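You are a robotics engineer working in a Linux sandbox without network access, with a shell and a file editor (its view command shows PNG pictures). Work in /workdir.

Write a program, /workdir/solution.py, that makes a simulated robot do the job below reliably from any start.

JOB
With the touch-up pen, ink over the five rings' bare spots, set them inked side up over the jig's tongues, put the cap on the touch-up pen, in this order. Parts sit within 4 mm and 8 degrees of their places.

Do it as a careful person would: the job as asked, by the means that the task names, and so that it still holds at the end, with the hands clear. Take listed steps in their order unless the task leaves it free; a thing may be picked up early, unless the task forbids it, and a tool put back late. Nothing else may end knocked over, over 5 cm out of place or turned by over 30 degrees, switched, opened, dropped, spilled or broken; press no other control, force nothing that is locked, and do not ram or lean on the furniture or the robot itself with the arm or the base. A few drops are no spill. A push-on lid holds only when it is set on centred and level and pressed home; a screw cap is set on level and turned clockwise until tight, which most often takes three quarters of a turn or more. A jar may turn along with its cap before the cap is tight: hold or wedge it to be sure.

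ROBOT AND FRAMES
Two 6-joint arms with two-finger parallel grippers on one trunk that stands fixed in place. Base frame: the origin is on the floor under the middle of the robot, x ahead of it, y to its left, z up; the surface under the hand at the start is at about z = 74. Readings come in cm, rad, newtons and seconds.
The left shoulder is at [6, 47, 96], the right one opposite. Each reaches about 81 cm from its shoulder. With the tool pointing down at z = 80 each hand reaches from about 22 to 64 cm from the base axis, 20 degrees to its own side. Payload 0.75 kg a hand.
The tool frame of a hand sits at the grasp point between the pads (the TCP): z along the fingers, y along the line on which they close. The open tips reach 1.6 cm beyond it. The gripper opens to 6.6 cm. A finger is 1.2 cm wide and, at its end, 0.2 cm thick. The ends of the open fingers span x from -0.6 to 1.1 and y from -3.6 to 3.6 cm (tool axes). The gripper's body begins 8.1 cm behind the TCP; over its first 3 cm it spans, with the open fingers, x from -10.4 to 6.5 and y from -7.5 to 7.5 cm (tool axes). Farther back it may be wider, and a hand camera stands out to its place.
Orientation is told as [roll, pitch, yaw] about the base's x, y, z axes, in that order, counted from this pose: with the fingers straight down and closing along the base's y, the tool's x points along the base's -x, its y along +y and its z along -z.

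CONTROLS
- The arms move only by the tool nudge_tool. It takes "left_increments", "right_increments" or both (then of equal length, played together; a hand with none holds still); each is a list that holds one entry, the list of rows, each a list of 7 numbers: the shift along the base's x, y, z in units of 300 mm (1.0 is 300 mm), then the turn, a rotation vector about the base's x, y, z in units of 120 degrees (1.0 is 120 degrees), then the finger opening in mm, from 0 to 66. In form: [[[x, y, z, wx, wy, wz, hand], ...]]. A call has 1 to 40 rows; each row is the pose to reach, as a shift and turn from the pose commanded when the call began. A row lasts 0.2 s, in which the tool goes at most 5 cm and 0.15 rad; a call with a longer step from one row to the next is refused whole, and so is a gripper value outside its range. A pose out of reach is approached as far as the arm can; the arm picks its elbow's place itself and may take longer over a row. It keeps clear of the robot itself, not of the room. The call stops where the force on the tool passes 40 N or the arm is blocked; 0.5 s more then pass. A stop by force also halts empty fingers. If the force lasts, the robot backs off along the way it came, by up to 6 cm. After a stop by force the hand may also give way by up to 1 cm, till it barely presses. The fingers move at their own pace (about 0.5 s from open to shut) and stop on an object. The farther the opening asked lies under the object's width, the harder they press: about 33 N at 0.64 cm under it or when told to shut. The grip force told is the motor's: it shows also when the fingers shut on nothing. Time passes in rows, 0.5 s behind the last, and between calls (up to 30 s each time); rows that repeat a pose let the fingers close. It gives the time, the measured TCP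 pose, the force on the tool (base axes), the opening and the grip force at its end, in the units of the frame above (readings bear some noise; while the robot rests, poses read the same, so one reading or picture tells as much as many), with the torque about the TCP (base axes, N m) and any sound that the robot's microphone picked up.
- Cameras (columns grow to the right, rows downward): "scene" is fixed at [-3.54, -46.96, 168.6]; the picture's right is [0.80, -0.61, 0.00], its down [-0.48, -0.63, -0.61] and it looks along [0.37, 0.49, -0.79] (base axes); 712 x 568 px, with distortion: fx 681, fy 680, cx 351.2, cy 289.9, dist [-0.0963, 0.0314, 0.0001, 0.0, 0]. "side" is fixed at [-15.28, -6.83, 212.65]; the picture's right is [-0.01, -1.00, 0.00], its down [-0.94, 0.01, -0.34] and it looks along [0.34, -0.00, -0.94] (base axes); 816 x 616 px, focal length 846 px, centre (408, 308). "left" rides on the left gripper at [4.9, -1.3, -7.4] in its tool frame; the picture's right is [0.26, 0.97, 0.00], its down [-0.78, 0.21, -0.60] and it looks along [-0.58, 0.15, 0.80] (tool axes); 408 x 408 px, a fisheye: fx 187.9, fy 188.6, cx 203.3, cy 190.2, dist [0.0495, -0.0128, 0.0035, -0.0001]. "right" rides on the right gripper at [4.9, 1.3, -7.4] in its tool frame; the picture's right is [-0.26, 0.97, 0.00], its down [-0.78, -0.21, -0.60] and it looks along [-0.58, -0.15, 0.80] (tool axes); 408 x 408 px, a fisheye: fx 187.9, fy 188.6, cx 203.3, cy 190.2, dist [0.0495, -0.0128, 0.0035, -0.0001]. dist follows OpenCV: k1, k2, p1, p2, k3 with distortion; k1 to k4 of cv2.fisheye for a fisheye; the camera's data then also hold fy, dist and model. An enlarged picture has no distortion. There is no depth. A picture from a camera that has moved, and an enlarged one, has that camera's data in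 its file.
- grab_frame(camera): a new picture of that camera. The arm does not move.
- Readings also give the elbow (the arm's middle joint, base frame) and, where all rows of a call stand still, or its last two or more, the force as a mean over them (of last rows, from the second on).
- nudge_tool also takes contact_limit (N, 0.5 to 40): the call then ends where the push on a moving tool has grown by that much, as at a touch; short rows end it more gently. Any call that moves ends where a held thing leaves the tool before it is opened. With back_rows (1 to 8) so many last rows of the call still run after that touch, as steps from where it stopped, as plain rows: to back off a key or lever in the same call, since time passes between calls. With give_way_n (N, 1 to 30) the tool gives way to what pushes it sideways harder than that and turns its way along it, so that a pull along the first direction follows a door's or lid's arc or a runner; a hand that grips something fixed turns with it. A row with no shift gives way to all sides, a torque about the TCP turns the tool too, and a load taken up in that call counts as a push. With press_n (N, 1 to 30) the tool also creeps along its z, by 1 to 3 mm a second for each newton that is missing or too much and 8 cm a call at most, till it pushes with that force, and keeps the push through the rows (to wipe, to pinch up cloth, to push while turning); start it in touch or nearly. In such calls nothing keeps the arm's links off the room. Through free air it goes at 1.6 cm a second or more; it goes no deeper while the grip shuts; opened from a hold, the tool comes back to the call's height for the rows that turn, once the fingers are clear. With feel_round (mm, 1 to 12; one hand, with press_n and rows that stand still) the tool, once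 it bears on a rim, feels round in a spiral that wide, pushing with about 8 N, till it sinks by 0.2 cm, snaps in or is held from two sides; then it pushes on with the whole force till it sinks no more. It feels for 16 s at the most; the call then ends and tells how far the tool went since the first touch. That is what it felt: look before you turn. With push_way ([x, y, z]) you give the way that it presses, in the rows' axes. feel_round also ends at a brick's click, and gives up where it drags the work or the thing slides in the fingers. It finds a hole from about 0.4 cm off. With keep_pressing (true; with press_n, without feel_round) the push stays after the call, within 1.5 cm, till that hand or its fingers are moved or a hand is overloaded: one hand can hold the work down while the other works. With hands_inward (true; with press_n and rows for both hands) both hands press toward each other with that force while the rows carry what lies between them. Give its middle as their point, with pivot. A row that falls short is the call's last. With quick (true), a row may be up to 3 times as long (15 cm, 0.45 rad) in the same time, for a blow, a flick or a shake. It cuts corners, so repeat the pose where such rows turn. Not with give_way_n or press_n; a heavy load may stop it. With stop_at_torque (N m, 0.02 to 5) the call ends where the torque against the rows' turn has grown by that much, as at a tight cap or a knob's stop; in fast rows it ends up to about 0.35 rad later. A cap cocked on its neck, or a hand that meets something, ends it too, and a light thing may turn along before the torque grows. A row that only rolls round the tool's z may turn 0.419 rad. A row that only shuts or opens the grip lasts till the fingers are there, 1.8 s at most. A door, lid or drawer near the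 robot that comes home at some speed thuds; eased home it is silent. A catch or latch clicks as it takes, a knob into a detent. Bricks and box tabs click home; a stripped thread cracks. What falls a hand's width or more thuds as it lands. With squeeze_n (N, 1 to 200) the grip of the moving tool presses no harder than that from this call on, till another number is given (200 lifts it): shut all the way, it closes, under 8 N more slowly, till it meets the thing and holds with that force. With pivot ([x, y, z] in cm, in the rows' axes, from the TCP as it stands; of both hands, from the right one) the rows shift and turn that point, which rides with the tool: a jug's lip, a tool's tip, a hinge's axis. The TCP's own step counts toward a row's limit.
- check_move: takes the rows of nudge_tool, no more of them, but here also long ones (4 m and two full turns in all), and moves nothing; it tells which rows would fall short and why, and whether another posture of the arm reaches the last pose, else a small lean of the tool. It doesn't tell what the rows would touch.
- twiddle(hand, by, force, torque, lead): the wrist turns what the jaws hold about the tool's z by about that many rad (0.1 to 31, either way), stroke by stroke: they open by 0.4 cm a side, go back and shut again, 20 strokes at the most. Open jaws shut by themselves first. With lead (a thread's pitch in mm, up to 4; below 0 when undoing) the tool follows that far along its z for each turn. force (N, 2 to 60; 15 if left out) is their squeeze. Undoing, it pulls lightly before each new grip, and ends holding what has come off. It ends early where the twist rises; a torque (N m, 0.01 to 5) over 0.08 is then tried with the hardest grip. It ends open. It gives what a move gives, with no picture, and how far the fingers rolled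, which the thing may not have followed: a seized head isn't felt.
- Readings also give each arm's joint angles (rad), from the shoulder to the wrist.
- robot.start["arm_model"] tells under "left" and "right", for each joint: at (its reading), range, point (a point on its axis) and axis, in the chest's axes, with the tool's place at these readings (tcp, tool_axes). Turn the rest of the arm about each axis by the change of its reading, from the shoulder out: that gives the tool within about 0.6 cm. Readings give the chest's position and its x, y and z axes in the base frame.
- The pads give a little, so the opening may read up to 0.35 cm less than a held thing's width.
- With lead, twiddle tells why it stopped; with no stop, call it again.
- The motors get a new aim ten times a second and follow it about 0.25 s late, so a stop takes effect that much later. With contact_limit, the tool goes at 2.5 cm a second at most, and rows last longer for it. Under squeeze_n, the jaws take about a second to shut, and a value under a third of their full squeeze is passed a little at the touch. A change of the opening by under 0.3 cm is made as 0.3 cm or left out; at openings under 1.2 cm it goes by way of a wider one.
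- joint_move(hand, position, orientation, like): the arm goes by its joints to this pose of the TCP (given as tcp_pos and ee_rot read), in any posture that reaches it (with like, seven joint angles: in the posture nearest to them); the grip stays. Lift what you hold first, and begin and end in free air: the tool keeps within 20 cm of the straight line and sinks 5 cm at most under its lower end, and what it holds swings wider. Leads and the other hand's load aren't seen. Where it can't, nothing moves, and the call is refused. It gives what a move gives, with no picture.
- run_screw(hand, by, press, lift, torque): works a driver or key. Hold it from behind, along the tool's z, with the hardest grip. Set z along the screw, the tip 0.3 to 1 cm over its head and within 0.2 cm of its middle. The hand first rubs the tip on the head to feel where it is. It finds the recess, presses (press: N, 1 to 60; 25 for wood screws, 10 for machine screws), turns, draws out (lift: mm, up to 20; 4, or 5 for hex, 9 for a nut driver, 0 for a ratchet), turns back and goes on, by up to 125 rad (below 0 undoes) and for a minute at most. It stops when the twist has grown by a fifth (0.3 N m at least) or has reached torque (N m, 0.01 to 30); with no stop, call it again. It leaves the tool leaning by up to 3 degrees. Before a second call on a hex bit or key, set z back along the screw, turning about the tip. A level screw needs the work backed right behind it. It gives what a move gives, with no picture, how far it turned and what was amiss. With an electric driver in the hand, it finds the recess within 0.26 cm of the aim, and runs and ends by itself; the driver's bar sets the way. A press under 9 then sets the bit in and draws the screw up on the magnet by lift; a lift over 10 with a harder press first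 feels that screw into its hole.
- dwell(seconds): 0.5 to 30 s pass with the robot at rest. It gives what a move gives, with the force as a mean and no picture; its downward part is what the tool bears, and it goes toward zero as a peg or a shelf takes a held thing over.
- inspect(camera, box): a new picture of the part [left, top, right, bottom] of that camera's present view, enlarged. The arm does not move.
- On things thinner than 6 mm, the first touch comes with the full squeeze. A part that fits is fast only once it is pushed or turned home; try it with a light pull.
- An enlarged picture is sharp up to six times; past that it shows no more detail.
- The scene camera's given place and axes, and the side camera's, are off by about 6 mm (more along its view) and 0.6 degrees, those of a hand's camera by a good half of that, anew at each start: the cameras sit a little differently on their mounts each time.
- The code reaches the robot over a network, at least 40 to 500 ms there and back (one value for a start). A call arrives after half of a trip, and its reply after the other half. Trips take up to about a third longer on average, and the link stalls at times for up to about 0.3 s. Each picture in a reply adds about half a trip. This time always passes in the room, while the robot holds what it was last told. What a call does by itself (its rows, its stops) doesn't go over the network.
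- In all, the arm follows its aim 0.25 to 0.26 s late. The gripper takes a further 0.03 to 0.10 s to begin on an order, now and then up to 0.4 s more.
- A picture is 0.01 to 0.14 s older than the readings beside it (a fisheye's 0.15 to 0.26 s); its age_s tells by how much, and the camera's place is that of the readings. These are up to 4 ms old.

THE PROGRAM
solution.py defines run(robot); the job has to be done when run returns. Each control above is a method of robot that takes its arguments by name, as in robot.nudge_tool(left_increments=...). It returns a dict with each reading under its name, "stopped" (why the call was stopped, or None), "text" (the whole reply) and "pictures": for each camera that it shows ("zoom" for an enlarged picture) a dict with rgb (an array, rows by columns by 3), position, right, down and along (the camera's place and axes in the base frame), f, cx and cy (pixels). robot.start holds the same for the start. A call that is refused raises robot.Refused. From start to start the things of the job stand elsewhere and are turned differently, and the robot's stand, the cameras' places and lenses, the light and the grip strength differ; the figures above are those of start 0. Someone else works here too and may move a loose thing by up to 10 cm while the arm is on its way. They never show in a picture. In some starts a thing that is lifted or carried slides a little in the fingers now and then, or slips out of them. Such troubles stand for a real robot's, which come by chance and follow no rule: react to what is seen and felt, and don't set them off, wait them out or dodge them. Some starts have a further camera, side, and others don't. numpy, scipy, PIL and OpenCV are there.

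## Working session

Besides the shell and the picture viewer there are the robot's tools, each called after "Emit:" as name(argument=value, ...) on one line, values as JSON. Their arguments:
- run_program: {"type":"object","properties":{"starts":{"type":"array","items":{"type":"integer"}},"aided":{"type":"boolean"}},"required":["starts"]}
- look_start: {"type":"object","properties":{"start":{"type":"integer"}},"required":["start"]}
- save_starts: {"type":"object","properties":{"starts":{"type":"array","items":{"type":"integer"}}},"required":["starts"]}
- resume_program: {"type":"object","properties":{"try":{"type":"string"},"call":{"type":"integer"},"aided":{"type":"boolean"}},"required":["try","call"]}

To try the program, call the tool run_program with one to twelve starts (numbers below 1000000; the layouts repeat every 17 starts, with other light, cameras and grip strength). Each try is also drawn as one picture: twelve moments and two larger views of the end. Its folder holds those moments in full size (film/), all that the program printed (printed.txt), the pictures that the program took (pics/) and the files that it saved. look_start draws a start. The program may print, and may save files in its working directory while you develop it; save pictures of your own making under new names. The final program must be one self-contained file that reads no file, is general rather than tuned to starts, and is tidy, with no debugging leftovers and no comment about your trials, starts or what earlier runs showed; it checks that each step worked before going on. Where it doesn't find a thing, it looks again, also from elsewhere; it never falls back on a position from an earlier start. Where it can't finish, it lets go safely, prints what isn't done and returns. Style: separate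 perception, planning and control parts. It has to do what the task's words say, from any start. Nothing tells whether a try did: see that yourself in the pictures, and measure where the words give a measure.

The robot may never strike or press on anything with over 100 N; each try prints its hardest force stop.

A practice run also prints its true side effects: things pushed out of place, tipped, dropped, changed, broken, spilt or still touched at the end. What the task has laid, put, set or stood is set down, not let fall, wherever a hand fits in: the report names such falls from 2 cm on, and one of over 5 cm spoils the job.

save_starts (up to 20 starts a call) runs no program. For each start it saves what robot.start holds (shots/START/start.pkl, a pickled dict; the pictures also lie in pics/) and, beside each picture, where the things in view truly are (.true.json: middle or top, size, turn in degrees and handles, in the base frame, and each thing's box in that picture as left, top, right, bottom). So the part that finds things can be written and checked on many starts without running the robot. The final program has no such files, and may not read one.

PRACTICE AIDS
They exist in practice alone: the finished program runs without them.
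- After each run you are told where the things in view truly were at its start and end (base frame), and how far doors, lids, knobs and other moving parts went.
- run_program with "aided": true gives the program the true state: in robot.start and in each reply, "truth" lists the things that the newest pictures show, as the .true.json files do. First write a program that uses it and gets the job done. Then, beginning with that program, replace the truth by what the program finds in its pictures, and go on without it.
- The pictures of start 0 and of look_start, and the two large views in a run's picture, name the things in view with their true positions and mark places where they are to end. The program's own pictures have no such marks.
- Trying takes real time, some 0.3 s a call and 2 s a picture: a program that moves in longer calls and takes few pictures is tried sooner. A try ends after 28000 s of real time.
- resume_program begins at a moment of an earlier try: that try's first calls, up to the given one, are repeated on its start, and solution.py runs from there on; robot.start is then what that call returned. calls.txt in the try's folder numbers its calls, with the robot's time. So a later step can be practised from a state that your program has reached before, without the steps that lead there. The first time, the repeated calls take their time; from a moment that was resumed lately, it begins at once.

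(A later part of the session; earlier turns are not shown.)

```bash
cd /workdir; ls; wc -l src/*.py tools/*.py; cat src/e_job.py
```

```text
pics
runs
shots
solution.py
src
start0
tools
   225 src/a_geometry.py
   564 src/b_perception.py
   326 src/c_planning.py
   253 src/d_control.py
   484 src/e_job.py
    21 tools/ba.py
    48 tools/bajig.py
    34 tools/baring.py
    96 tools/dev.py
    35 tools/ef.py
     9 tools/exp.py
    32 tools/exp_fric.py
    86 tools/fitjig.py
    47 tools/kin.py
    15 tools/mont.py
     4 tools/show.py
    18 tools/sweep.py
   103 tools/x.py
  2400 total
from d_control import *  # DEV


# ======================================================================================
# The job
# ======================================================================================

class Lost(Trouble):
    """A ring is not where it was."""

    def __init__(self, ring):
        super().__init__("a ring is not where it was")
        self.ring = ring


def attempt(step, *arguments, tries=4, recover=None):
    """Run a step until it works; the last Trouble is passed on."""
    for left in reversed(range(tries)):
        try:
            return step(*arguments)
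        except Trouble as trouble:
            print(f"{step.__name__}: {trouble}")
            if not left:
                raise
            if recover:
                recover()


class Lookout:
    """Finds the things with the hand cameras and keeps the room up to date."""

    # Heading and tilt in degrees, then the camera's distance back, height and shift along the jig.
    JIG_VIEWS = ((15, 10, 14, 32, 2), (55, 20, 16, 26, 8), (-10, 20, 16, 24, 10), (10, 35, 14, 20, 6),
                 (35, 5, 8, 26, 10), (85, 12, 8, 25, 12), (-30, 10, 10, 28, 14), (45, 35, 12, 17, 0),
                 (20, 15, 10, 18, 12), (60, 25, 14, 20, -4))

    def __init__(self, room, arms):
        self.room, self.arms = room, arms

    def use(self, arm):
        for other in self.arms:
            if other is not arm:
                other.park()
        return arm

    def jig_view(self, arm, middle, heading, tilt, back, height, shift):
        tool = arm.planner.overlook(middle + (0, arm.side * shift, 0), -arm.side * np.radians(heading),
                                    np.radians(tilt), back, height)
        if tool is None:
            return None
        arm.travel(tool)
        return arm.look()

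    def first_sighting(self, arm):
        """Search for the jig with an arm that is not calibrated yet."""
        middles = [(x, y, TABLE) for x in (50, 40, 60) for y in (10, 22, -2, 34, -14)]
        if self.room.jig is None:
            guesses, looks = [], [(np.array(middle), self.JIG_VIEWS[0]) for middle in middles]
        else:
            guesses, looks = [self.room.jig], [(self.room.jig[:3, 3], spec) for spec in self.JIG_VIEWS]
        for middle, spec in looks:
            view = self.jig_view(arm, middle, *spec)
            fit = Jig.detect(view, guesses) if view else Fit(None)
            if fit.score > 0.82:
                return view, fit
        raise Trouble("the jig was not found")

    def calibrate(self, arm):
        """Calibrate an arm on the jig and its own fingertips; gives the pictures taken for it."""
        model = self.use(arm).model
        model.reset(self.room.jig)
        view, fit = self.first_sighting(arm)
        model.learn_jig(view.q, fit.pose, fit.covariance)
        known, self.room.jig = self.room.jig, model.jig
        views = [view]
        for spec in self.JIG_VIEWS[1:]:
            view = self.jig_view(arm, model.jig[:3, 3], *spec)
            if view is None:
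                continue
            views.append(view)
            if len(model.sightings) < 4:
                fit = Jig.detect(view, [model.jig])
            else:
                fit = Jig.fit(view, model.jig, np.r_[[0.5] * 3, [0.02] * 3], (8, 4, 2.5, 2))
            if fit.score > 0.75 and fit.count > 60:
                model.learn_jig(view.q, fit.pose, fit.covariance)
            if len(model.sightings) >= 5 and not model.tips:
                self.sight_fingers(arm)
        if len(model.sightings) < 6:
            self.room.jig = known
            raise Trouble(f"the {arm.hand} camera saw too little of the jig")
        self.room.jig = model.jig
        return [view.seen_from(model.tool(view.q), model.mount) for view in views]

    @staticmethod
    def sight_fingers(arm):
        view = arm.look(apply(arm.tool, box_corners((-1, -3.8, 0), (1, 3.8, Fingers.REACH))))
        fit = Fingers.locate(view)
        if fit.score > 0.75:
            arm.model.learn_tips(Fingers.TIPS, apply(inverse(view.tool) @ fit.pose, Fingers.TIPS))

    def sweep(self, near, arms):
        """Pictures of the table from above, beginning near a pose."""
        points = [apply(self.room.jig, (x, y, 0)) for x in (-14, 2) for y in range(-48, 49, 16) if x < 0 or abs(y) > 20]
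        for point in sorted(points + [near[:3, 3]], key=lambda p: np.linalg.norm(p - near[:3, 3])):
            costs = [(*arm.planner.viewpoint(point, 28, 10 * arm.width, arm.load, 0.2), arm) for arm in arms]
            cost, tool, arm = min(costs, key=lambda entry: entry[0] + entry[2].parked)
            if tool is not None:
                self.use(arm).travel(tool)
                yield arm.look()

    def close_view(self, arm, place, corners, away, slant):
        self.use(arm).travel(arm.planner.viewpoint(apply(place, corners).mean(0), away, 10 * arm.width, arm.load, slant)[1])
        return arm.look(apply(place, corners))

    def nearest_arm(self, place):
        return min(self.arms, key=lambda arm: np.linalg.norm(arm.chain.shoulder - place[:3, 3]) + 8 * arm.parked)

    def find_holder(self, views):
        """Take the holder from the first picture that shows it, checked by a close look."""
        for view in views:
            fit = Holder.detect(view)
            if fit.score > 0.75 and self.room.open_table(fit.pose):
                view = self.close_view(self.arms[1], fit.pose, Holder.CORNERS, 26, 0.45)
                fit = Holder.detect(view)
                if fit.score > 0.75:
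                    self.room.holder = flat_pose(*fit.pose[:2, 3], yaw_of(fit.pose))
                    return
        raise Trouble("the pen holder was not found")

    def rings_in(self, view):
        return [fit.pose for fit in Ring.detect(view) if self.room.open_table(fit.pose)]

    def examine(self, place):
        """A close look at a ring: a Part with its bare spot, or None if no ring lies there."""
        part = None
        for slant in (0.2, 0.5):
            view = self.close_view(self.nearest_arm(place), place, 1.6 * Ring.CORNERS, 18, slant)
            for seen in self.rings_in(view):
                if distance(seen, place) < 2.5:
                    spot = Ring.spot(view, seen)
                    part = Part(seen, spot)
                    if spot is not None:
                        return part
        return part

    def find_rings(self, views):
        """Add the rings that the pictures show until there is one for each tongue."""
        rings = self.room.rings
        for group in views:
            places = [place for view in group for place in self.rings_in(view)]
            tried = []
            for place in sorted(places, key=lambda p: p[1, 3]):
                if len(rings) < len(Jig.TONGUES) and all(distance(place, p) > 2.5 for p in tried + [r.pose for r in rings]):
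                    tried.append(place)
                    rings += filter(None, [self.examine(place)])
            if len(rings) == len(Jig.TONGUES):
                break
        gaps = [np.zeros(5) if r.spot is None else np.linalg.norm(Ring.SPOTS - r.spot[:2], axis=1) for r in rings]
        for k, tongue in zip(*linear_sum_assignment(np.reshape(gaps, (-1, 5)))):
            rings[k].tongue = tongue

    def survey(self):
        views = [view for arm in self.arms for view in attempt(self.calibrate, arm, tries=2)]
        right_end = self.room.jig @ pose((-10, -30, 0))
        self.find_holder(itertools.chain(views[::-1], self.sweep(right_end, self.arms)))
        self.find_rings(itertools.chain([views], ([view] for view in self.sweep(right_end, self.arms))))


class PenWork:
    """Taking the pen, inking, capping and putting it back, all with one arm."""

    SLIDE, CAPPED = 8.4, 1.0

    def __init__(self, room, lookout, arm):
        self.room, self.lookout, self.arm = room, lookout, arm
        self.grip = None
        self.heading = None
        self.capped = False

    def hold(self, grip):
        self.grip, self.arm.load = grip, None if grip is None else pen_points(grip)

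    def look(self, points=()):
        """An enlarged picture of some points and the pen's front; brings the grip up to date.

        The picture that it gives leaves the pen out.
        """
        arm = self.arm
        front = apply(arm.tool @ self.grip, box_corners((-0.7, -0.7, -0.3), (0.7, 0.7, 4.2)))
        view = arm.look(np.r_[front, np.reshape(points, (-1, 3))], 3)
        if not self.capped:
            fit = Pen.track(view, self.grip, 0.12)
            if fit.score < 0.55:
                fit = Pen.detect_held(arm.look(apply(arm.tool, box_corners((-2, -1, 2), (9, 1, 9)))), Pen.lean(self.grip))
            if fit.score < 0.55:
                raise Trouble("the pen is not seen in the fingers")
            self.hold(fit.pose)
        return view.without(apply(view.tool @ self.grip, Pen.CORNERS))

    def sight_holder(self):
        """Correct the holder's place by a picture; Trouble if it is no longer there."""
        room, arm = self.room, self.arm
        corners = apply(room.holder, 1.1 * Holder.CORNERS)
        if self.grip is None:
            view = arm.look(corners)
        else:
            view = arm.look(corners).without(apply(arm.tool @ self.grip, Pen.HULL))
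        fit = max((Holder.fit(view, levelled(room.holder), slack) for slack in (0.3, 0.7)), key=lambda fit: fit.score)
        note('  holder %.2f %d'%(fit.score,fit.count),np.round(10*difference(fit.pose,room.holder),1))  # DEV
        if fit.score < 0.6 or fit.count < 40:
            arm.line(raised(arm.tool, 3.0))
            self.lookout.find_holder(self.lookout.sweep(room.holder, [arm]))
            raise Trouble("the pen holder had moved")
        room.holder = fit.pose
        return view

    def upright(self, point, grip=None):
        """The tool pose that stands the nib's end on a point of the holder's frame."""
        holder = self.room.holder
        return pen_pose(apply(holder, point), self.grip if grip is None else grip, yaw_of(holder) + self.heading)

    def plan_heading(self, grip, feet, liked=None):
        _, self.heading = self.arm.planner.pen_heading(grip, feet, liked)
        if self.heading is None:
            raise Trouble("the pen holder is out of reach")

    def take(self, leans, feet):
        """Draw the pen out of its hole, with the fingers at one of these slants to it."""
        arm, room = self.lookout.use(self.arm), self.room
        grips = [Pen.in_fingers(np.radians(lean), self.SLIDE) for lean in leans]
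        grip = min(grips, key=lambda g: arm.planner.pen_heading(g, feet)[0] + 8 * abs(Pen.lean(g) - Pen.lean(grips[0])))
        self.plan_heading(grip, feet)
        arm.opening = 44.0
        arm.travel(self.upright(Holder.HOLE, grip) @ pose((0, 0, -8)))
        self.sight_holder()
        arm.line(self.upright(Holder.HOLE, grip) @ pose((0, 0, -0.5)))
        self.sight_holder()
        arm.settle(self.upright(Holder.HOLE, grip), 0.1, height=0.25, twist=0.05)
        arm.grip(0, 5, squeeze_n=200)
        if not 0.7 < arm.width < 1.6:
            self.let_go()
            raise Trouble("the fingers did not get the pen")
        room.pen_stands = False
        self.hold(grip)
        arm.line(raised(arm.tool, 8.0), 0.9)
        self.look()

    def let_go(self):
        self.arm.grip(44)
        self.hold(None)
        self.arm.line(self.arm.tool @ pose((0, 0, -8)))

    def aim_at(self, mouth):
        """Bring the pen's lower end just over a point of the holder's frame."""
        arm = self.lookout.use(self.arm)
        mouth = mouth + self.CAPPED * self.capped * UP
        arm.travel(self.upright(mouth + 2.0 * UP))
        for height in (0.8, 0.4):
            self.look()
            self.sight_holder()
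            arm.line(self.upright(mouth + height * UP))
        arm.settle(self.upright(mouth + 0.3 * UP), 0.08, self.grip[:3, 3], 0.2, 0.03)

    def depth_over(self, foot):
        """How far the pen's lower end is over a point of the holder's frame."""
        return apply(inverse(self.room.holder) @ self.arm.tool, self.grip[:3, 3])[2] - self.CAPPED * self.capped - foot[2]

    def put_back(self):
        arm = self.arm
        self.plan_heading(self.grip, [Holder.HOLE], self.heading)
        self.aim_at(Holder.HOLE * (1, 1, 0) + Holder.HIGH * UP)
        tool = self.upright(Holder.HOLE + (self.CAPPED * self.capped - 0.3) * UP)
        arm.slide_down(tool, (0, 0, 0), 3.0)
        note('  put back: left',self.depth_over(Holder.HOLE),arm.force)  # DEV
        if self.depth_over(Holder.HOLE) > 1.2:
            arm.line(raised(arm.tool, Holder.HIGH + 1 - self.depth_over(Holder.HOLE)), 0.9)
            raise Trouble("the pen did not go into its hole")
        self.let_go()
        self.room.pen_stands = True

    def cap(self):
        """Push the pen home into the cap, which stands open end up in its socket."""
        arm = self.arm
        self.aim_at(Holder.SOCKET + Holder.CAP_LENGTH * UP)
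        arm.slide_down(self.upright(Holder.SOCKET + (self.CAPPED - 0.3) * UP), self.grip[:3, 3], 3.0)
        note('  cap: left',self.depth_over(Holder.SOCKET)-self.CAPPED,arm.force)  # DEV
        self.arm.look(apply(self.room.holder, Holder.SOCKET + box_corners((-2, -2, 0), (2, 2, 7))))  # DEV
        tool = arm.tool
        arm.press(30)
        note('  after',np.round(10*difference(arm.tool,tool)*[1,1,1,5.7,5.7,5.7],1),arm.force)  # DEV
        self.arm.look(apply(self.room.holder, Holder.SOCKET + box_corners((-2, -2, 0), (2, 2, 7))))  # DEV
        arm.line(raised(tool, 7.0), 0.9)
        self.capped = True
        self.look()

    @property
    def nib(self):
        return apply(self.grip, Pen.NIB)

    def nib_to(self, point):
        """The present tool pose, shifted so that the nib's end is at a point."""
        return shifted(self.arm.tool, point + Pen.BALL * UP - apply(self.arm.tool, self.nib))

    def sight_ring(self, ring, slack=0.4):
        """Correct a ring's place by a picture, which it gives; Trouble if the ring is not there."""
        view = self.look(apply(ring.pose, 1.1 * Ring.CORNERS))
        fit = Ring.track(view, levelled(ring.pose), slack)
        if fit.score < 0.8:
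            fit = Ring.track(view, levelled(ring.pose), slack, 0.1)
        if fit.score < 0.7 or fit.count < 30:
            raise Lost(ring)
        ring.pose = fit.pose
        return view

    def nib_over(self, ring):
        """The nib's height over a ring's top."""
        return apply(inverse(ring.pose) @ self.arm.tool, self.nib)[2] - Ring.THICK - Pen.BALL

    def bare_rest(self, ring):
        """Lift the nib off a ring and give the points of its spot that are still bare."""
        arm = self.arm
        if self.nib_over(ring) < 0.5:
            arm.line(raised(arm.tool, 0.8))
        for ahead in (0.5, 1.0, 1.6):
            outward = unit(-arm.tool[:3, 0] * (1, 1, 0))
            arm.line(self.nib_to(apply(ring.pose, ring.spot) + 1.5 * UP + ahead * outward))
            view = self.sight_ring(ring)
            if view.shows(apply(ring.pose, ring.spot + box_corners((-0.25, -0.25, 0), (0.25, 0.25, 0)))).all():
                points, area = Ring.bare_metal(view, ring.pose, 0.33)
                points = points[np.linalg.norm(points - ring.spot, axis=1) < 0.36]
                self.trace(view, ring, len(points) * area)  # DEV
                return points if len(points) * area > 0.002 else points[:0]
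        raise Trouble("the pen hides the bare spot")

    def draw(self, ring, patch):
        """One light stroke over a bare patch, given in the ring's frame."""
        arm = self.arm
        start, end = stroke_over(patch, ring.pose[:3, :3].T @ arm.tool[:3, 2])
        arm.line(self.nib_to(apply(ring.pose, start) + 0.7 * UP))
        self.sight_ring(ring)
        arm.settle(self.nib_to(apply(ring.pose, start) + 0.4 * UP), 0.1, self.nib, 0.2, np.inf, 6)
        for firm in (1.5, 1.5, 2.5):
            arm.lower(self.nib, apply(ring.pose, start) + (Pen.BALL - 0.3) * UP, firm, 0.08)
            self.sight_ring(ring)
            note('   touch',np.round(10*(apply(arm.tool,self.nib)-Pen.BALL*UP-apply(ring.pose,start)),1),'F',arm.force[2])  # DEV
            if self.nib_over(ring) < 0.16:
                break
        heavy = arm.force[2] + 3.5
        for _ in range(5):
            miss = (apply(ring.pose, end) - apply(arm.tool, self.nib)) * (1, 1, 0)
            if np.linalg.norm(miss) < 0.06 or arm.force[2] > heavy:
                break
            arm.inch(self.nib, unit(miss) * min(np.linalg.norm(miss), 0.13))

    def ink(self, ring):
        """Stroke over a ring's spot until a picture shows no bare metal there."""
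        arm = self.lookout.use(self.arm)
        _, tool = arm.planner.nib_on(ring.pose, self.grip)
        arm.travel(tool if tool is None else raised(tool, 2.5))
        self.sight_ring(ring, 0.6)
        for _ in range(10):
            patch = self.bare_rest(ring)
            if not len(patch):
                ring.inked = True
                arm.line(raised(arm.tool, 2.0))
                return
            self.draw(ring, patch)
        raise Trouble("a spot stays bare")


class RingWork:
    """Picking rings up and setting them down, with either arm."""

    SQUEEZE = 25

    def __init__(self, room, lookout):
        self.room, self.lookout = room, lookout
        self.arm = self.ring = self.grip = None

    def hold(self, grip):
        self.grip, self.arm.load = grip, None if grip is None else ring_points(grip)

    def sight_lying(self, slack):
        ring = self.ring
        fit = Ring.track(self.arm.look(apply(ring.pose, 1.3 * Ring.CORNERS)), levelled(ring.pose), slack)
        note('  lying %.2f %d'%(fit.score,fit.count),np.round(10*difference(fit.pose,ring.pose),1))  # DEV
        if fit.score < 0.75 or fit.count < 25:
            raise Lost(ring)
        ring.pose = fit.pose

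    def sight_held(self, points=()):
        """Bring the grip up to date; gives the picture, with the ring left out."""
        arm = self.arm
        view = arm.look(np.r_[apply(arm.tool @ self.grip, 1.1 * Ring.CORNERS), np.reshape(points, (-1, 3))])
        fit = Ring.track(view, view.tool @ self.grip, 0.25, 0.04)
        note('  held %.2f %d'%(fit.score,fit.count),np.round(10*difference(fit.pose,view.tool @ self.grip),1),arm.width)  # DEV
        if fit.score < 0.6 or fit.count < 20:
            raise Trouble("the ring is not seen in the fingers")
        self.hold(inverse(view.tool) @ fit.pose)
        return view.without(apply(fit.pose, 1.08 * Ring.CORNERS))

    def pick(self, arm, ring, number):
        self.arm, self.ring = self.lookout.use(arm), ring
        _, grip, arm.opening = Planner.GRIPS[number]
        arm.travel(raised(levelled(ring.pose) @ inverse(grip), 3.0))
        self.sight_lying(0.5)
        arm.line(raised(ring.pose @ inverse(grip), 1.1))
        self.sight_lying(0.3)
        tool = ring.pose @ inverse(grip)
        arm.settle(raised(tool, 0.7), 0.12, Fingers.TIPS, 0.3, 0.04)
        arm.lower(Fingers.TIPS, apply(tool, Fingers.TIPS) - 0.4 * UP, 2.0)
        note('  pick',number,np.round(10*(apply(arm.tool,Fingers.TIPS)-apply(tool,Fingers.TIPS)),1),arm.force)  # DEV
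        arm.grip(0, 5, squeeze_n=self.SQUEEZE)
        self.hold(grip)
        arm.line(raised(arm.tool, 2.0), 0.9)
        self.sight_held()

    def set_down(self, place):
        """Lay the held ring on the table."""
        arm = self.arm
        arm.travel(raised(place @ inverse(self.grip), 2.5))
        self.sight_held()
        arm.line(raised(place @ inverse(self.grip), 0.6))
        arm.lower(self.grip[:3, 3], place[:3, 3] - 0.5 * UP, 2.0, 0.15)
        self.let_go(place)

    def let_go(self, place):
        arm = self.arm
        self.ring.pose = flat_pose(*(arm.tool @ self.grip)[:2, 3], yaw_of(arm.tool @ self.grip), place[2, 3])
        arm.grip(10 * arm.width + 12)
        self.hold(None)
        arm.line(raised(arm.tool, 3.5), 0.9)

    def sight_seat(self):
        """The ring's seat and how the ring is held, from one picture."""
        room, tongue = self.room, Jig.TONGUES[self.ring.tongue]
        view = self.sight_held(apply(room.jig, tongue + box_corners((-4, -9, 0), (4, 9, 3))))
        fit = Jig.fit(view, room.jig, np.r_[[0.25] * 3, [0.004] * 3], (8, 4, 2.5, 2))
        seat = fit.pose @ inverse(room.jig) @ room.seat(self.ring.tongue)
        note('  seat %.2f %d'%(fit.score,fit.count),np.round(10*difference(seat,room.seat(self.ring.tongue)),1))  # DEV
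        return seat

    def seat(self):
        """Lower the held ring over its tongue till it rests on the posts."""
        arm, ring = self.arm, self.ring
        seat = self.room.seat(ring.tongue)
        _, tool = arm.planner.ring_at(seat, self.grip, 10 * arm.width, ("jig",), SEAT_LEANS)
        arm.travel(tool if tool is None else raised(tool, 3.0))
        leaning = inverse(seat) @ tool @ self.grip
        over = Jig.TOP[2] - Jig.REST
        seat = self.sight_seat()
        arm.line(raised(seat @ leaning @ inverse(self.grip), over + 0.6))
        seat = self.sight_seat()
        arm.settle(raised(seat @ leaning @ inverse(self.grip), over + 0.3), 0.08, self.grip[:3, 3], 0.2, 0.02)
        arm.lower(self.grip[:3, 3], seat[:3, 3] - 0.6 * UP, 3.0, 0.15)
        note('  down',np.round(10*difference(arm.tool@self.grip,seat),1),arm.force)  # DEV
        self.arm.look(apply(seat, 1.5 * Ring.CORNERS))  # DEV
        self.let_go(seat)
        ring.seated = True
        self.arm.look(apply(seat, 1.5 * Ring.CORNERS))  # DEV


class Job:
    def __init__(self, robot):
        self.room = Room()
        self.arms = [Arm(robot, hand, self.room) for hand in HANDS]
        self.lookout = Lookout(self.room, self.arms)
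        self.pen = PenWork(self.room, self.lookout, self.arms[1])
        self.hands = RingWork(self.room, self.lookout)

    def carry(self, ring, arms, pen_planner=None):
        """Carry a ring one stage on: to its tongue, or to a better place on the table."""
        plan = plan_carry(self.room, [arm.planner for arm in arms], ring, pen_planner)
        if plan is None:
            raise Trouble("a ring is out of reach")
        planner, number, place = plan
        arm = next(arm for arm in arms if arm.planner is planner)
        note('carry',ring.tongue,arm.hand,number,None if place is None else place[:2,3],'t',arm.reply.get('time_s'))  # DEV
        self.hands.pick(arm, ring, number)
        if place is None:
            self.hands.seat()
        else:
            self.hands.set_down(place)
```

```bash
cd /workdir; cat src/d_control.py
```

```text
from c_planning import *  # DEV


# ======================================================================================
# Control
# ======================================================================================

def note(*a): open('notes.txt','a').write(' '.join(str(x) for x in a)+'\n')  # DEV
class Trouble(Exception):
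    """A step did not work."""


class Arm:
    """One arm: friction-compensated moves, the gripper and the hand camera."""

    OPEN = 66.0
    COUNT = 0.0015

    def __init__(self, robot, hand, room):
        start = robot.start
        self.robot, self.hand = robot, hand
        self.chain = Chain(start["arm_model"][hand], np.array(start["chest position"], float))
        self.note(start)
        self.lens = start["pictures"][hand]
        self.model = Calibration(self.chain, inverse(self.read_pose) @ given_camera(self.lens))
        self.commanded, self.aim = self.read_pose, self.q
        self.heading = np.zeros(6)
        self.lag_error = np.zeros(6)
        self.opening = self.OPEN
        self.planner = Planner(room, self.model)
        self.side = 1 if hand == "left" else -1
        self.load = None
        self.parked = False

    def note(self, reply):
        def get(name):
            return np.array(reply[f"{self.hand}_{name}"], float)

        self.reply = reply  # DEV
        self.q, self.pictured = self.chain.angles(get("joint angles")), None
        self.width = float(get("gripper_width"))
        self.force = get("wrist_force")
        axes = Rotation.from_euler("xyz", get("ee_rot")).as_matrix() @ tool_axes(0, 0)
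        self.read_pose = pose(get("tcp_pos"), axes)

    def note_creep(self, picture):
        """Follow the joints' creep from picture to picture; these tell a pose but no angles."""
        now = self.chain.solve(given_camera(picture) @ inverse(self.model.given_mount))
        if now is not None and self.pictured is not None:
            self.q = self.q + wrap(now - self.pictured)
        self.pictured = now

    @property
    def tool(self):
        return self.model.tool(self.q)

    def lag(self, q, heading):
        """Reading minus command of each joint after a move in the given directions."""
        wrist = self.chain.links(q)[1]
        stretch = np.linalg.norm((wrist - self.chain.shoulder)[:2]) / 60
        rising = np.array([-2.5, 7 * stretch, -1, -0.5, -4.5, -4])
        falling = np.array([2.5, 15 + 35 * stretch, 12, 4, 5.5, 3])
        return (rising + falling + heading * (rising - falling)) / 2000 + self.lag_error

    def send(self, aims, **options):
        """Play joint aims as rows; raises Trouble if the arm is stopped on the way."""
        poses, last, self.parked = [], self.aim, False
        for aim in aims:
            step = difference(self.chain.forward(aim), self.chain.forward(last))
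            count = int(max(np.linalg.norm(step[:3]) / 4.4, np.linalg.norm(step[3:]) / 0.13)) + 1
            poses += [self.chain.forward(q) for q in np.linspace(last, aim, count + 1)[1:]]
            last = aim
        while poses:
            steps = [difference(p, self.commanded) for p in poses[:40]]
            steps = list(itertools.takewhile(lambda s: np.linalg.norm(s[3:]) < 2.0, steps))
            rows = [[*(s[:3] / 30).tolist(), *(s[3:] / np.radians(120)).tolist(), self.opening]
                    for s in steps]
            reply = self.robot.nudge_tool(**{f"{self.hand}_increments": [rows]}, **options)
            self.note(reply)
            if reply["stopped"]:
                self.commanded, self.aim, self.heading = self.read_pose, self.q, np.zeros(6)
                raise Trouble(f"the {self.hand} arm was stopped: {reply['stopped']}")
            self.commanded, poses = poses[len(rows) - 1], poses[len(rows):]
        self.aim = last

    def follow(self, path, learn=True, hold=0, **options):
        """Move so that the joints read the path's angles, one entry a row."""
        aims, start = [], self.q
        anchor, heading = self.q, self.heading
        lag = np.where(heading == 0, self.lag(self.q, 0), self.q - self.aim)
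        for q in path:
            moving = np.abs(q - anchor) > 0.8 * self.COUNT
            turned = moving & (np.sign(q - anchor) != heading)
            heading = np.where(moving, np.sign(q - anchor), heading)
            far = np.abs(q - start) > 0.06
            lag = np.where(turned | (far & moving), self.lag(q, heading), lag)
            anchor = np.where(moving, q, anchor)
            aim = q - lag
            aim[2] = max(aim[2], self.chain.bend + 0.08)
            aims.append(aim)
        self.send(aims + aims[-1:] * hold, **options)
        self.heading = heading
        if learn:
            moved = (self.q - start) * heading > 1.5 * self.COUNT
            stuck = (path[-1] - self.q) * heading > self.COUNT
            error = np.clip(self.q - self.aim - self.lag(self.q, heading), -0.02, 0.02)
            self.lag_error += 0.7 * error * (moved | stuck)

    def angles_for(self, tool):
        q = self.model.solve(tool)
        if q is None:
            raise Trouble(f"a pose is out of the {self.hand} arm's reach")
        return q

    def glide(self, waypoints, pace=3.0, **options):
        """Move by joints through the waypoints, easing in and out; pace is in cm a row."""
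        points = np.array([self.q] + list(waypoints))
        lengths = np.abs(np.diff(points, axis=0) * LEVERS).max(1) + 1e-6
        marks = np.r_[0, np.cumsum(lengths)]
        count = int(np.ceil(marks[-1] / pace))
        speed = np.minimum(np.minimum(np.arange(count + 2), np.arange(count + 2)[::-1]) + 1, 3)
        gone = np.cumsum(speed) / speed.sum() * marks[-1]
        self.follow(np.stack([np.interp(gone, marks, column) for column in points.T], 1), **options)

    def line(self, tool, pace=1.5, **options):
        """Move the tool in a straight line."""
        now = self.tool
        step = difference(tool, now)
        count = int(np.linalg.norm(step[:3])) + 1
        self.glide([self.angles_for(nudged(now, step * k / count)) for k in range(1, count + 1)],
                   pace, **options)

    def travel(self, tool):
        """Go to a pose by a way that keeps clear of everything known."""
        way = None if tool is None else self.planner.route(self.q, self.angles_for(tool), 10 * self.width, self.load)
        if way is None:
            raise Trouble(f"the {self.hand} arm has no clear way")
        self.glide(way, hold=1)

    def park(self):
        if not self.parked:
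            self.travel(pose((29, 52 * self.side, 104), tool_axes(0.2 * self.side, 0)))
            self.parked = True

    def inch(self, point, shift, twist=0.0):
        """Move a point of the tool frame by a few mm, and turn the tool a little about the vertical.

        The elbow rests, and the shoulder rises only if the shift does: their dead bands are wide.
        A joint that turns round crosses most of its dead band at once.
        """
        here = self.tool @ pose(point)
        slopes = np.stack([difference(self.model.tool(self.q + 1e-4 * e) @ pose(point), here) for e in np.eye(6)], 1) / 1e-4
        for ease, axes in (([0.5, 1, 0, 1, 1, 0], 3), ([0.5, 0, 0, 1, 1, 0], 2)):
            step = ease * (np.linalg.pinv(slopes[:axes] * ease) @ shift[:axes])
            if step[1] >= 0 or shift[2] > 0:
                break
        if twist:
            step[5] = (twist - slopes[5] @ step) / slopes[5, 5]
        step /= max(1, np.abs(step).max() / 0.04)
        heading = np.where(np.abs(step) > 0.3 * self.COUNT, np.sign(step), self.heading)
        band = self.lag(self.q, -1) - self.lag(self.q, 1)
        self.send([self.aim + step + 0.35 * band * (heading - self.heading)])
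        self.heading = heading

    def settle(self, tool, tolerance=0.06, point=(0, 0, 0), height=0.15, twist=0.02, tries=14):
        """Correct until a point of the tool frame is where the given tool pose puts it."""
        for _ in range(tries):
            miss = apply(tool, point) - apply(self.tool, point)
            askew = difference(tool, self.tool)[3:]
            miss[2] *= abs(miss[2]) > height
            if np.linalg.norm(miss) > 0.6 or np.linalg.norm(askew) > 0.04:
                goal = self.angles_for(tool)
                self.follow([np.where(np.abs(goal - self.q) > 2 * self.COUNT, goal, self.q)])
            elif np.linalg.norm(miss) > tolerance or abs(askew[2]) > twist:
                self.inch(point, 0.7 * miss, 0.7 * askew[2] * (abs(askew[2]) > twist / 2))
            else:
                return True
        return False

    def lower(self, point, goal, firm, step=0.12):
        """Lower a point of the tool frame toward a goal, steering it; True if firm newtons hold it up first.

        The force is counted from what the joints' friction reads while the tool sinks freely.
        """
        free = [self.force[2] if self.heading[1] > 0 else self.force[2] + 5]
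        for _ in range(60):
            before = apply(self.tool, point)
            miss = goal - before
            if miss[2] > -0.03:
                return False
            depth = np.clip(-miss[2], 0.06, step)
            self.inch(point, np.r_[0.6 * miss[:2] * (np.linalg.norm(miss[:2]) > 0.04), -depth])
            push = self.force[2] - max(np.median(free[-7:]), 1.0)
            if before[2] - apply(self.tool, point)[2] > 0.6 * depth and push < 2 * firm:
                free.append(self.force[2])
            elif push > firm:
                break
        return True

    def slide_down(self, tool, point, firm):
        """Go straight down toward a pose in short stretches; stops where firm newtons hold it up."""
        free = self.force[2]
        for _ in range(40):
            before = apply(self.tool, point)[2]
            left = before - apply(tool, point)[2]
            if left < 0.05:
                return
            depth = min(left, 0.3)
            self.follow([self.angles_for(raised(tool, left - depth))], learn=False)
            note('     slide',np.round(10*(apply(self.tool,point)-apply(tool,point)),1),self.force)  # DEV
            if self.force[2] > free + firm and before - apply(self.tool, point)[2] < 0.5 * depth:
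                return

    def press(self, force):
        """Push straight down until the force is read, steering against the joints' give; then ease off."""
        goal, rest = self.tool, self.aim
        q0=self.q.copy(); lag0=self.q-self.aim  # DEV
        for _ in range(45):
            step = 0.8 * difference(goal, self.tool)
            step[2] = -0.12
            self.send([self.aim + self.angles_for(nudged(self.tool, step)) - self.q] * 3)
            note('   press',np.round(10*difference(self.tool,goal)*[1,1,1,5.7,5.7,5.7],1),self.force,np.round(1000*(self.q-self.aim-lag0)).astype(int),[k for k in self.reply if 'sound' in k or 'heard' in k])  # DEV
            open('texts.txt','a').write(self.reply['text']+'\n=====\n')  # DEV
            if self.force[2] > force:
                break
        reached = self.force[2] > force
        self.send(np.linspace(self.aim, rest, 6)[1:])
        self.heading = np.zeros(6)
        return reached

    def grip(self, opening, rows=3, **options):
        self.opening = float(np.clip(opening, 0, self.OPEN))
        self.send([self.aim] * rows, **options)

    def view_of(self, picture):
        return View(picture, self.q, self.tool, self.model.mount, self.width)

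    def look(self, points=None, margin=6):
        """A new picture: the whole view, or one enlarged round the given points."""
        if points is None:
            reply = self.robot.grab_frame(camera=self.hand)
            picture = reply["pictures"][self.hand]
        else:
            pixels = self.view_of(self.lens).project(points)
            size = self.lens["rgb"].shape[0]
            half = np.clip(np.ptp(pixels, axis=0).max() / 2 + margin, 30, size / 2 - 1)
            middle = np.clip((pixels.min(0) + pixels.max(0)) / 2, half, size - half)
            box = [int(round(v)) for v in (*(middle - half), *(middle + half))]
            reply = self.robot.inspect(camera=self.hand, box=box)
            picture = reply["pictures"]["zoom"]
        self.note_creep(picture)
        self.last_truth = reply.get("truth")  # DEV
        return self.view_of(picture)
```

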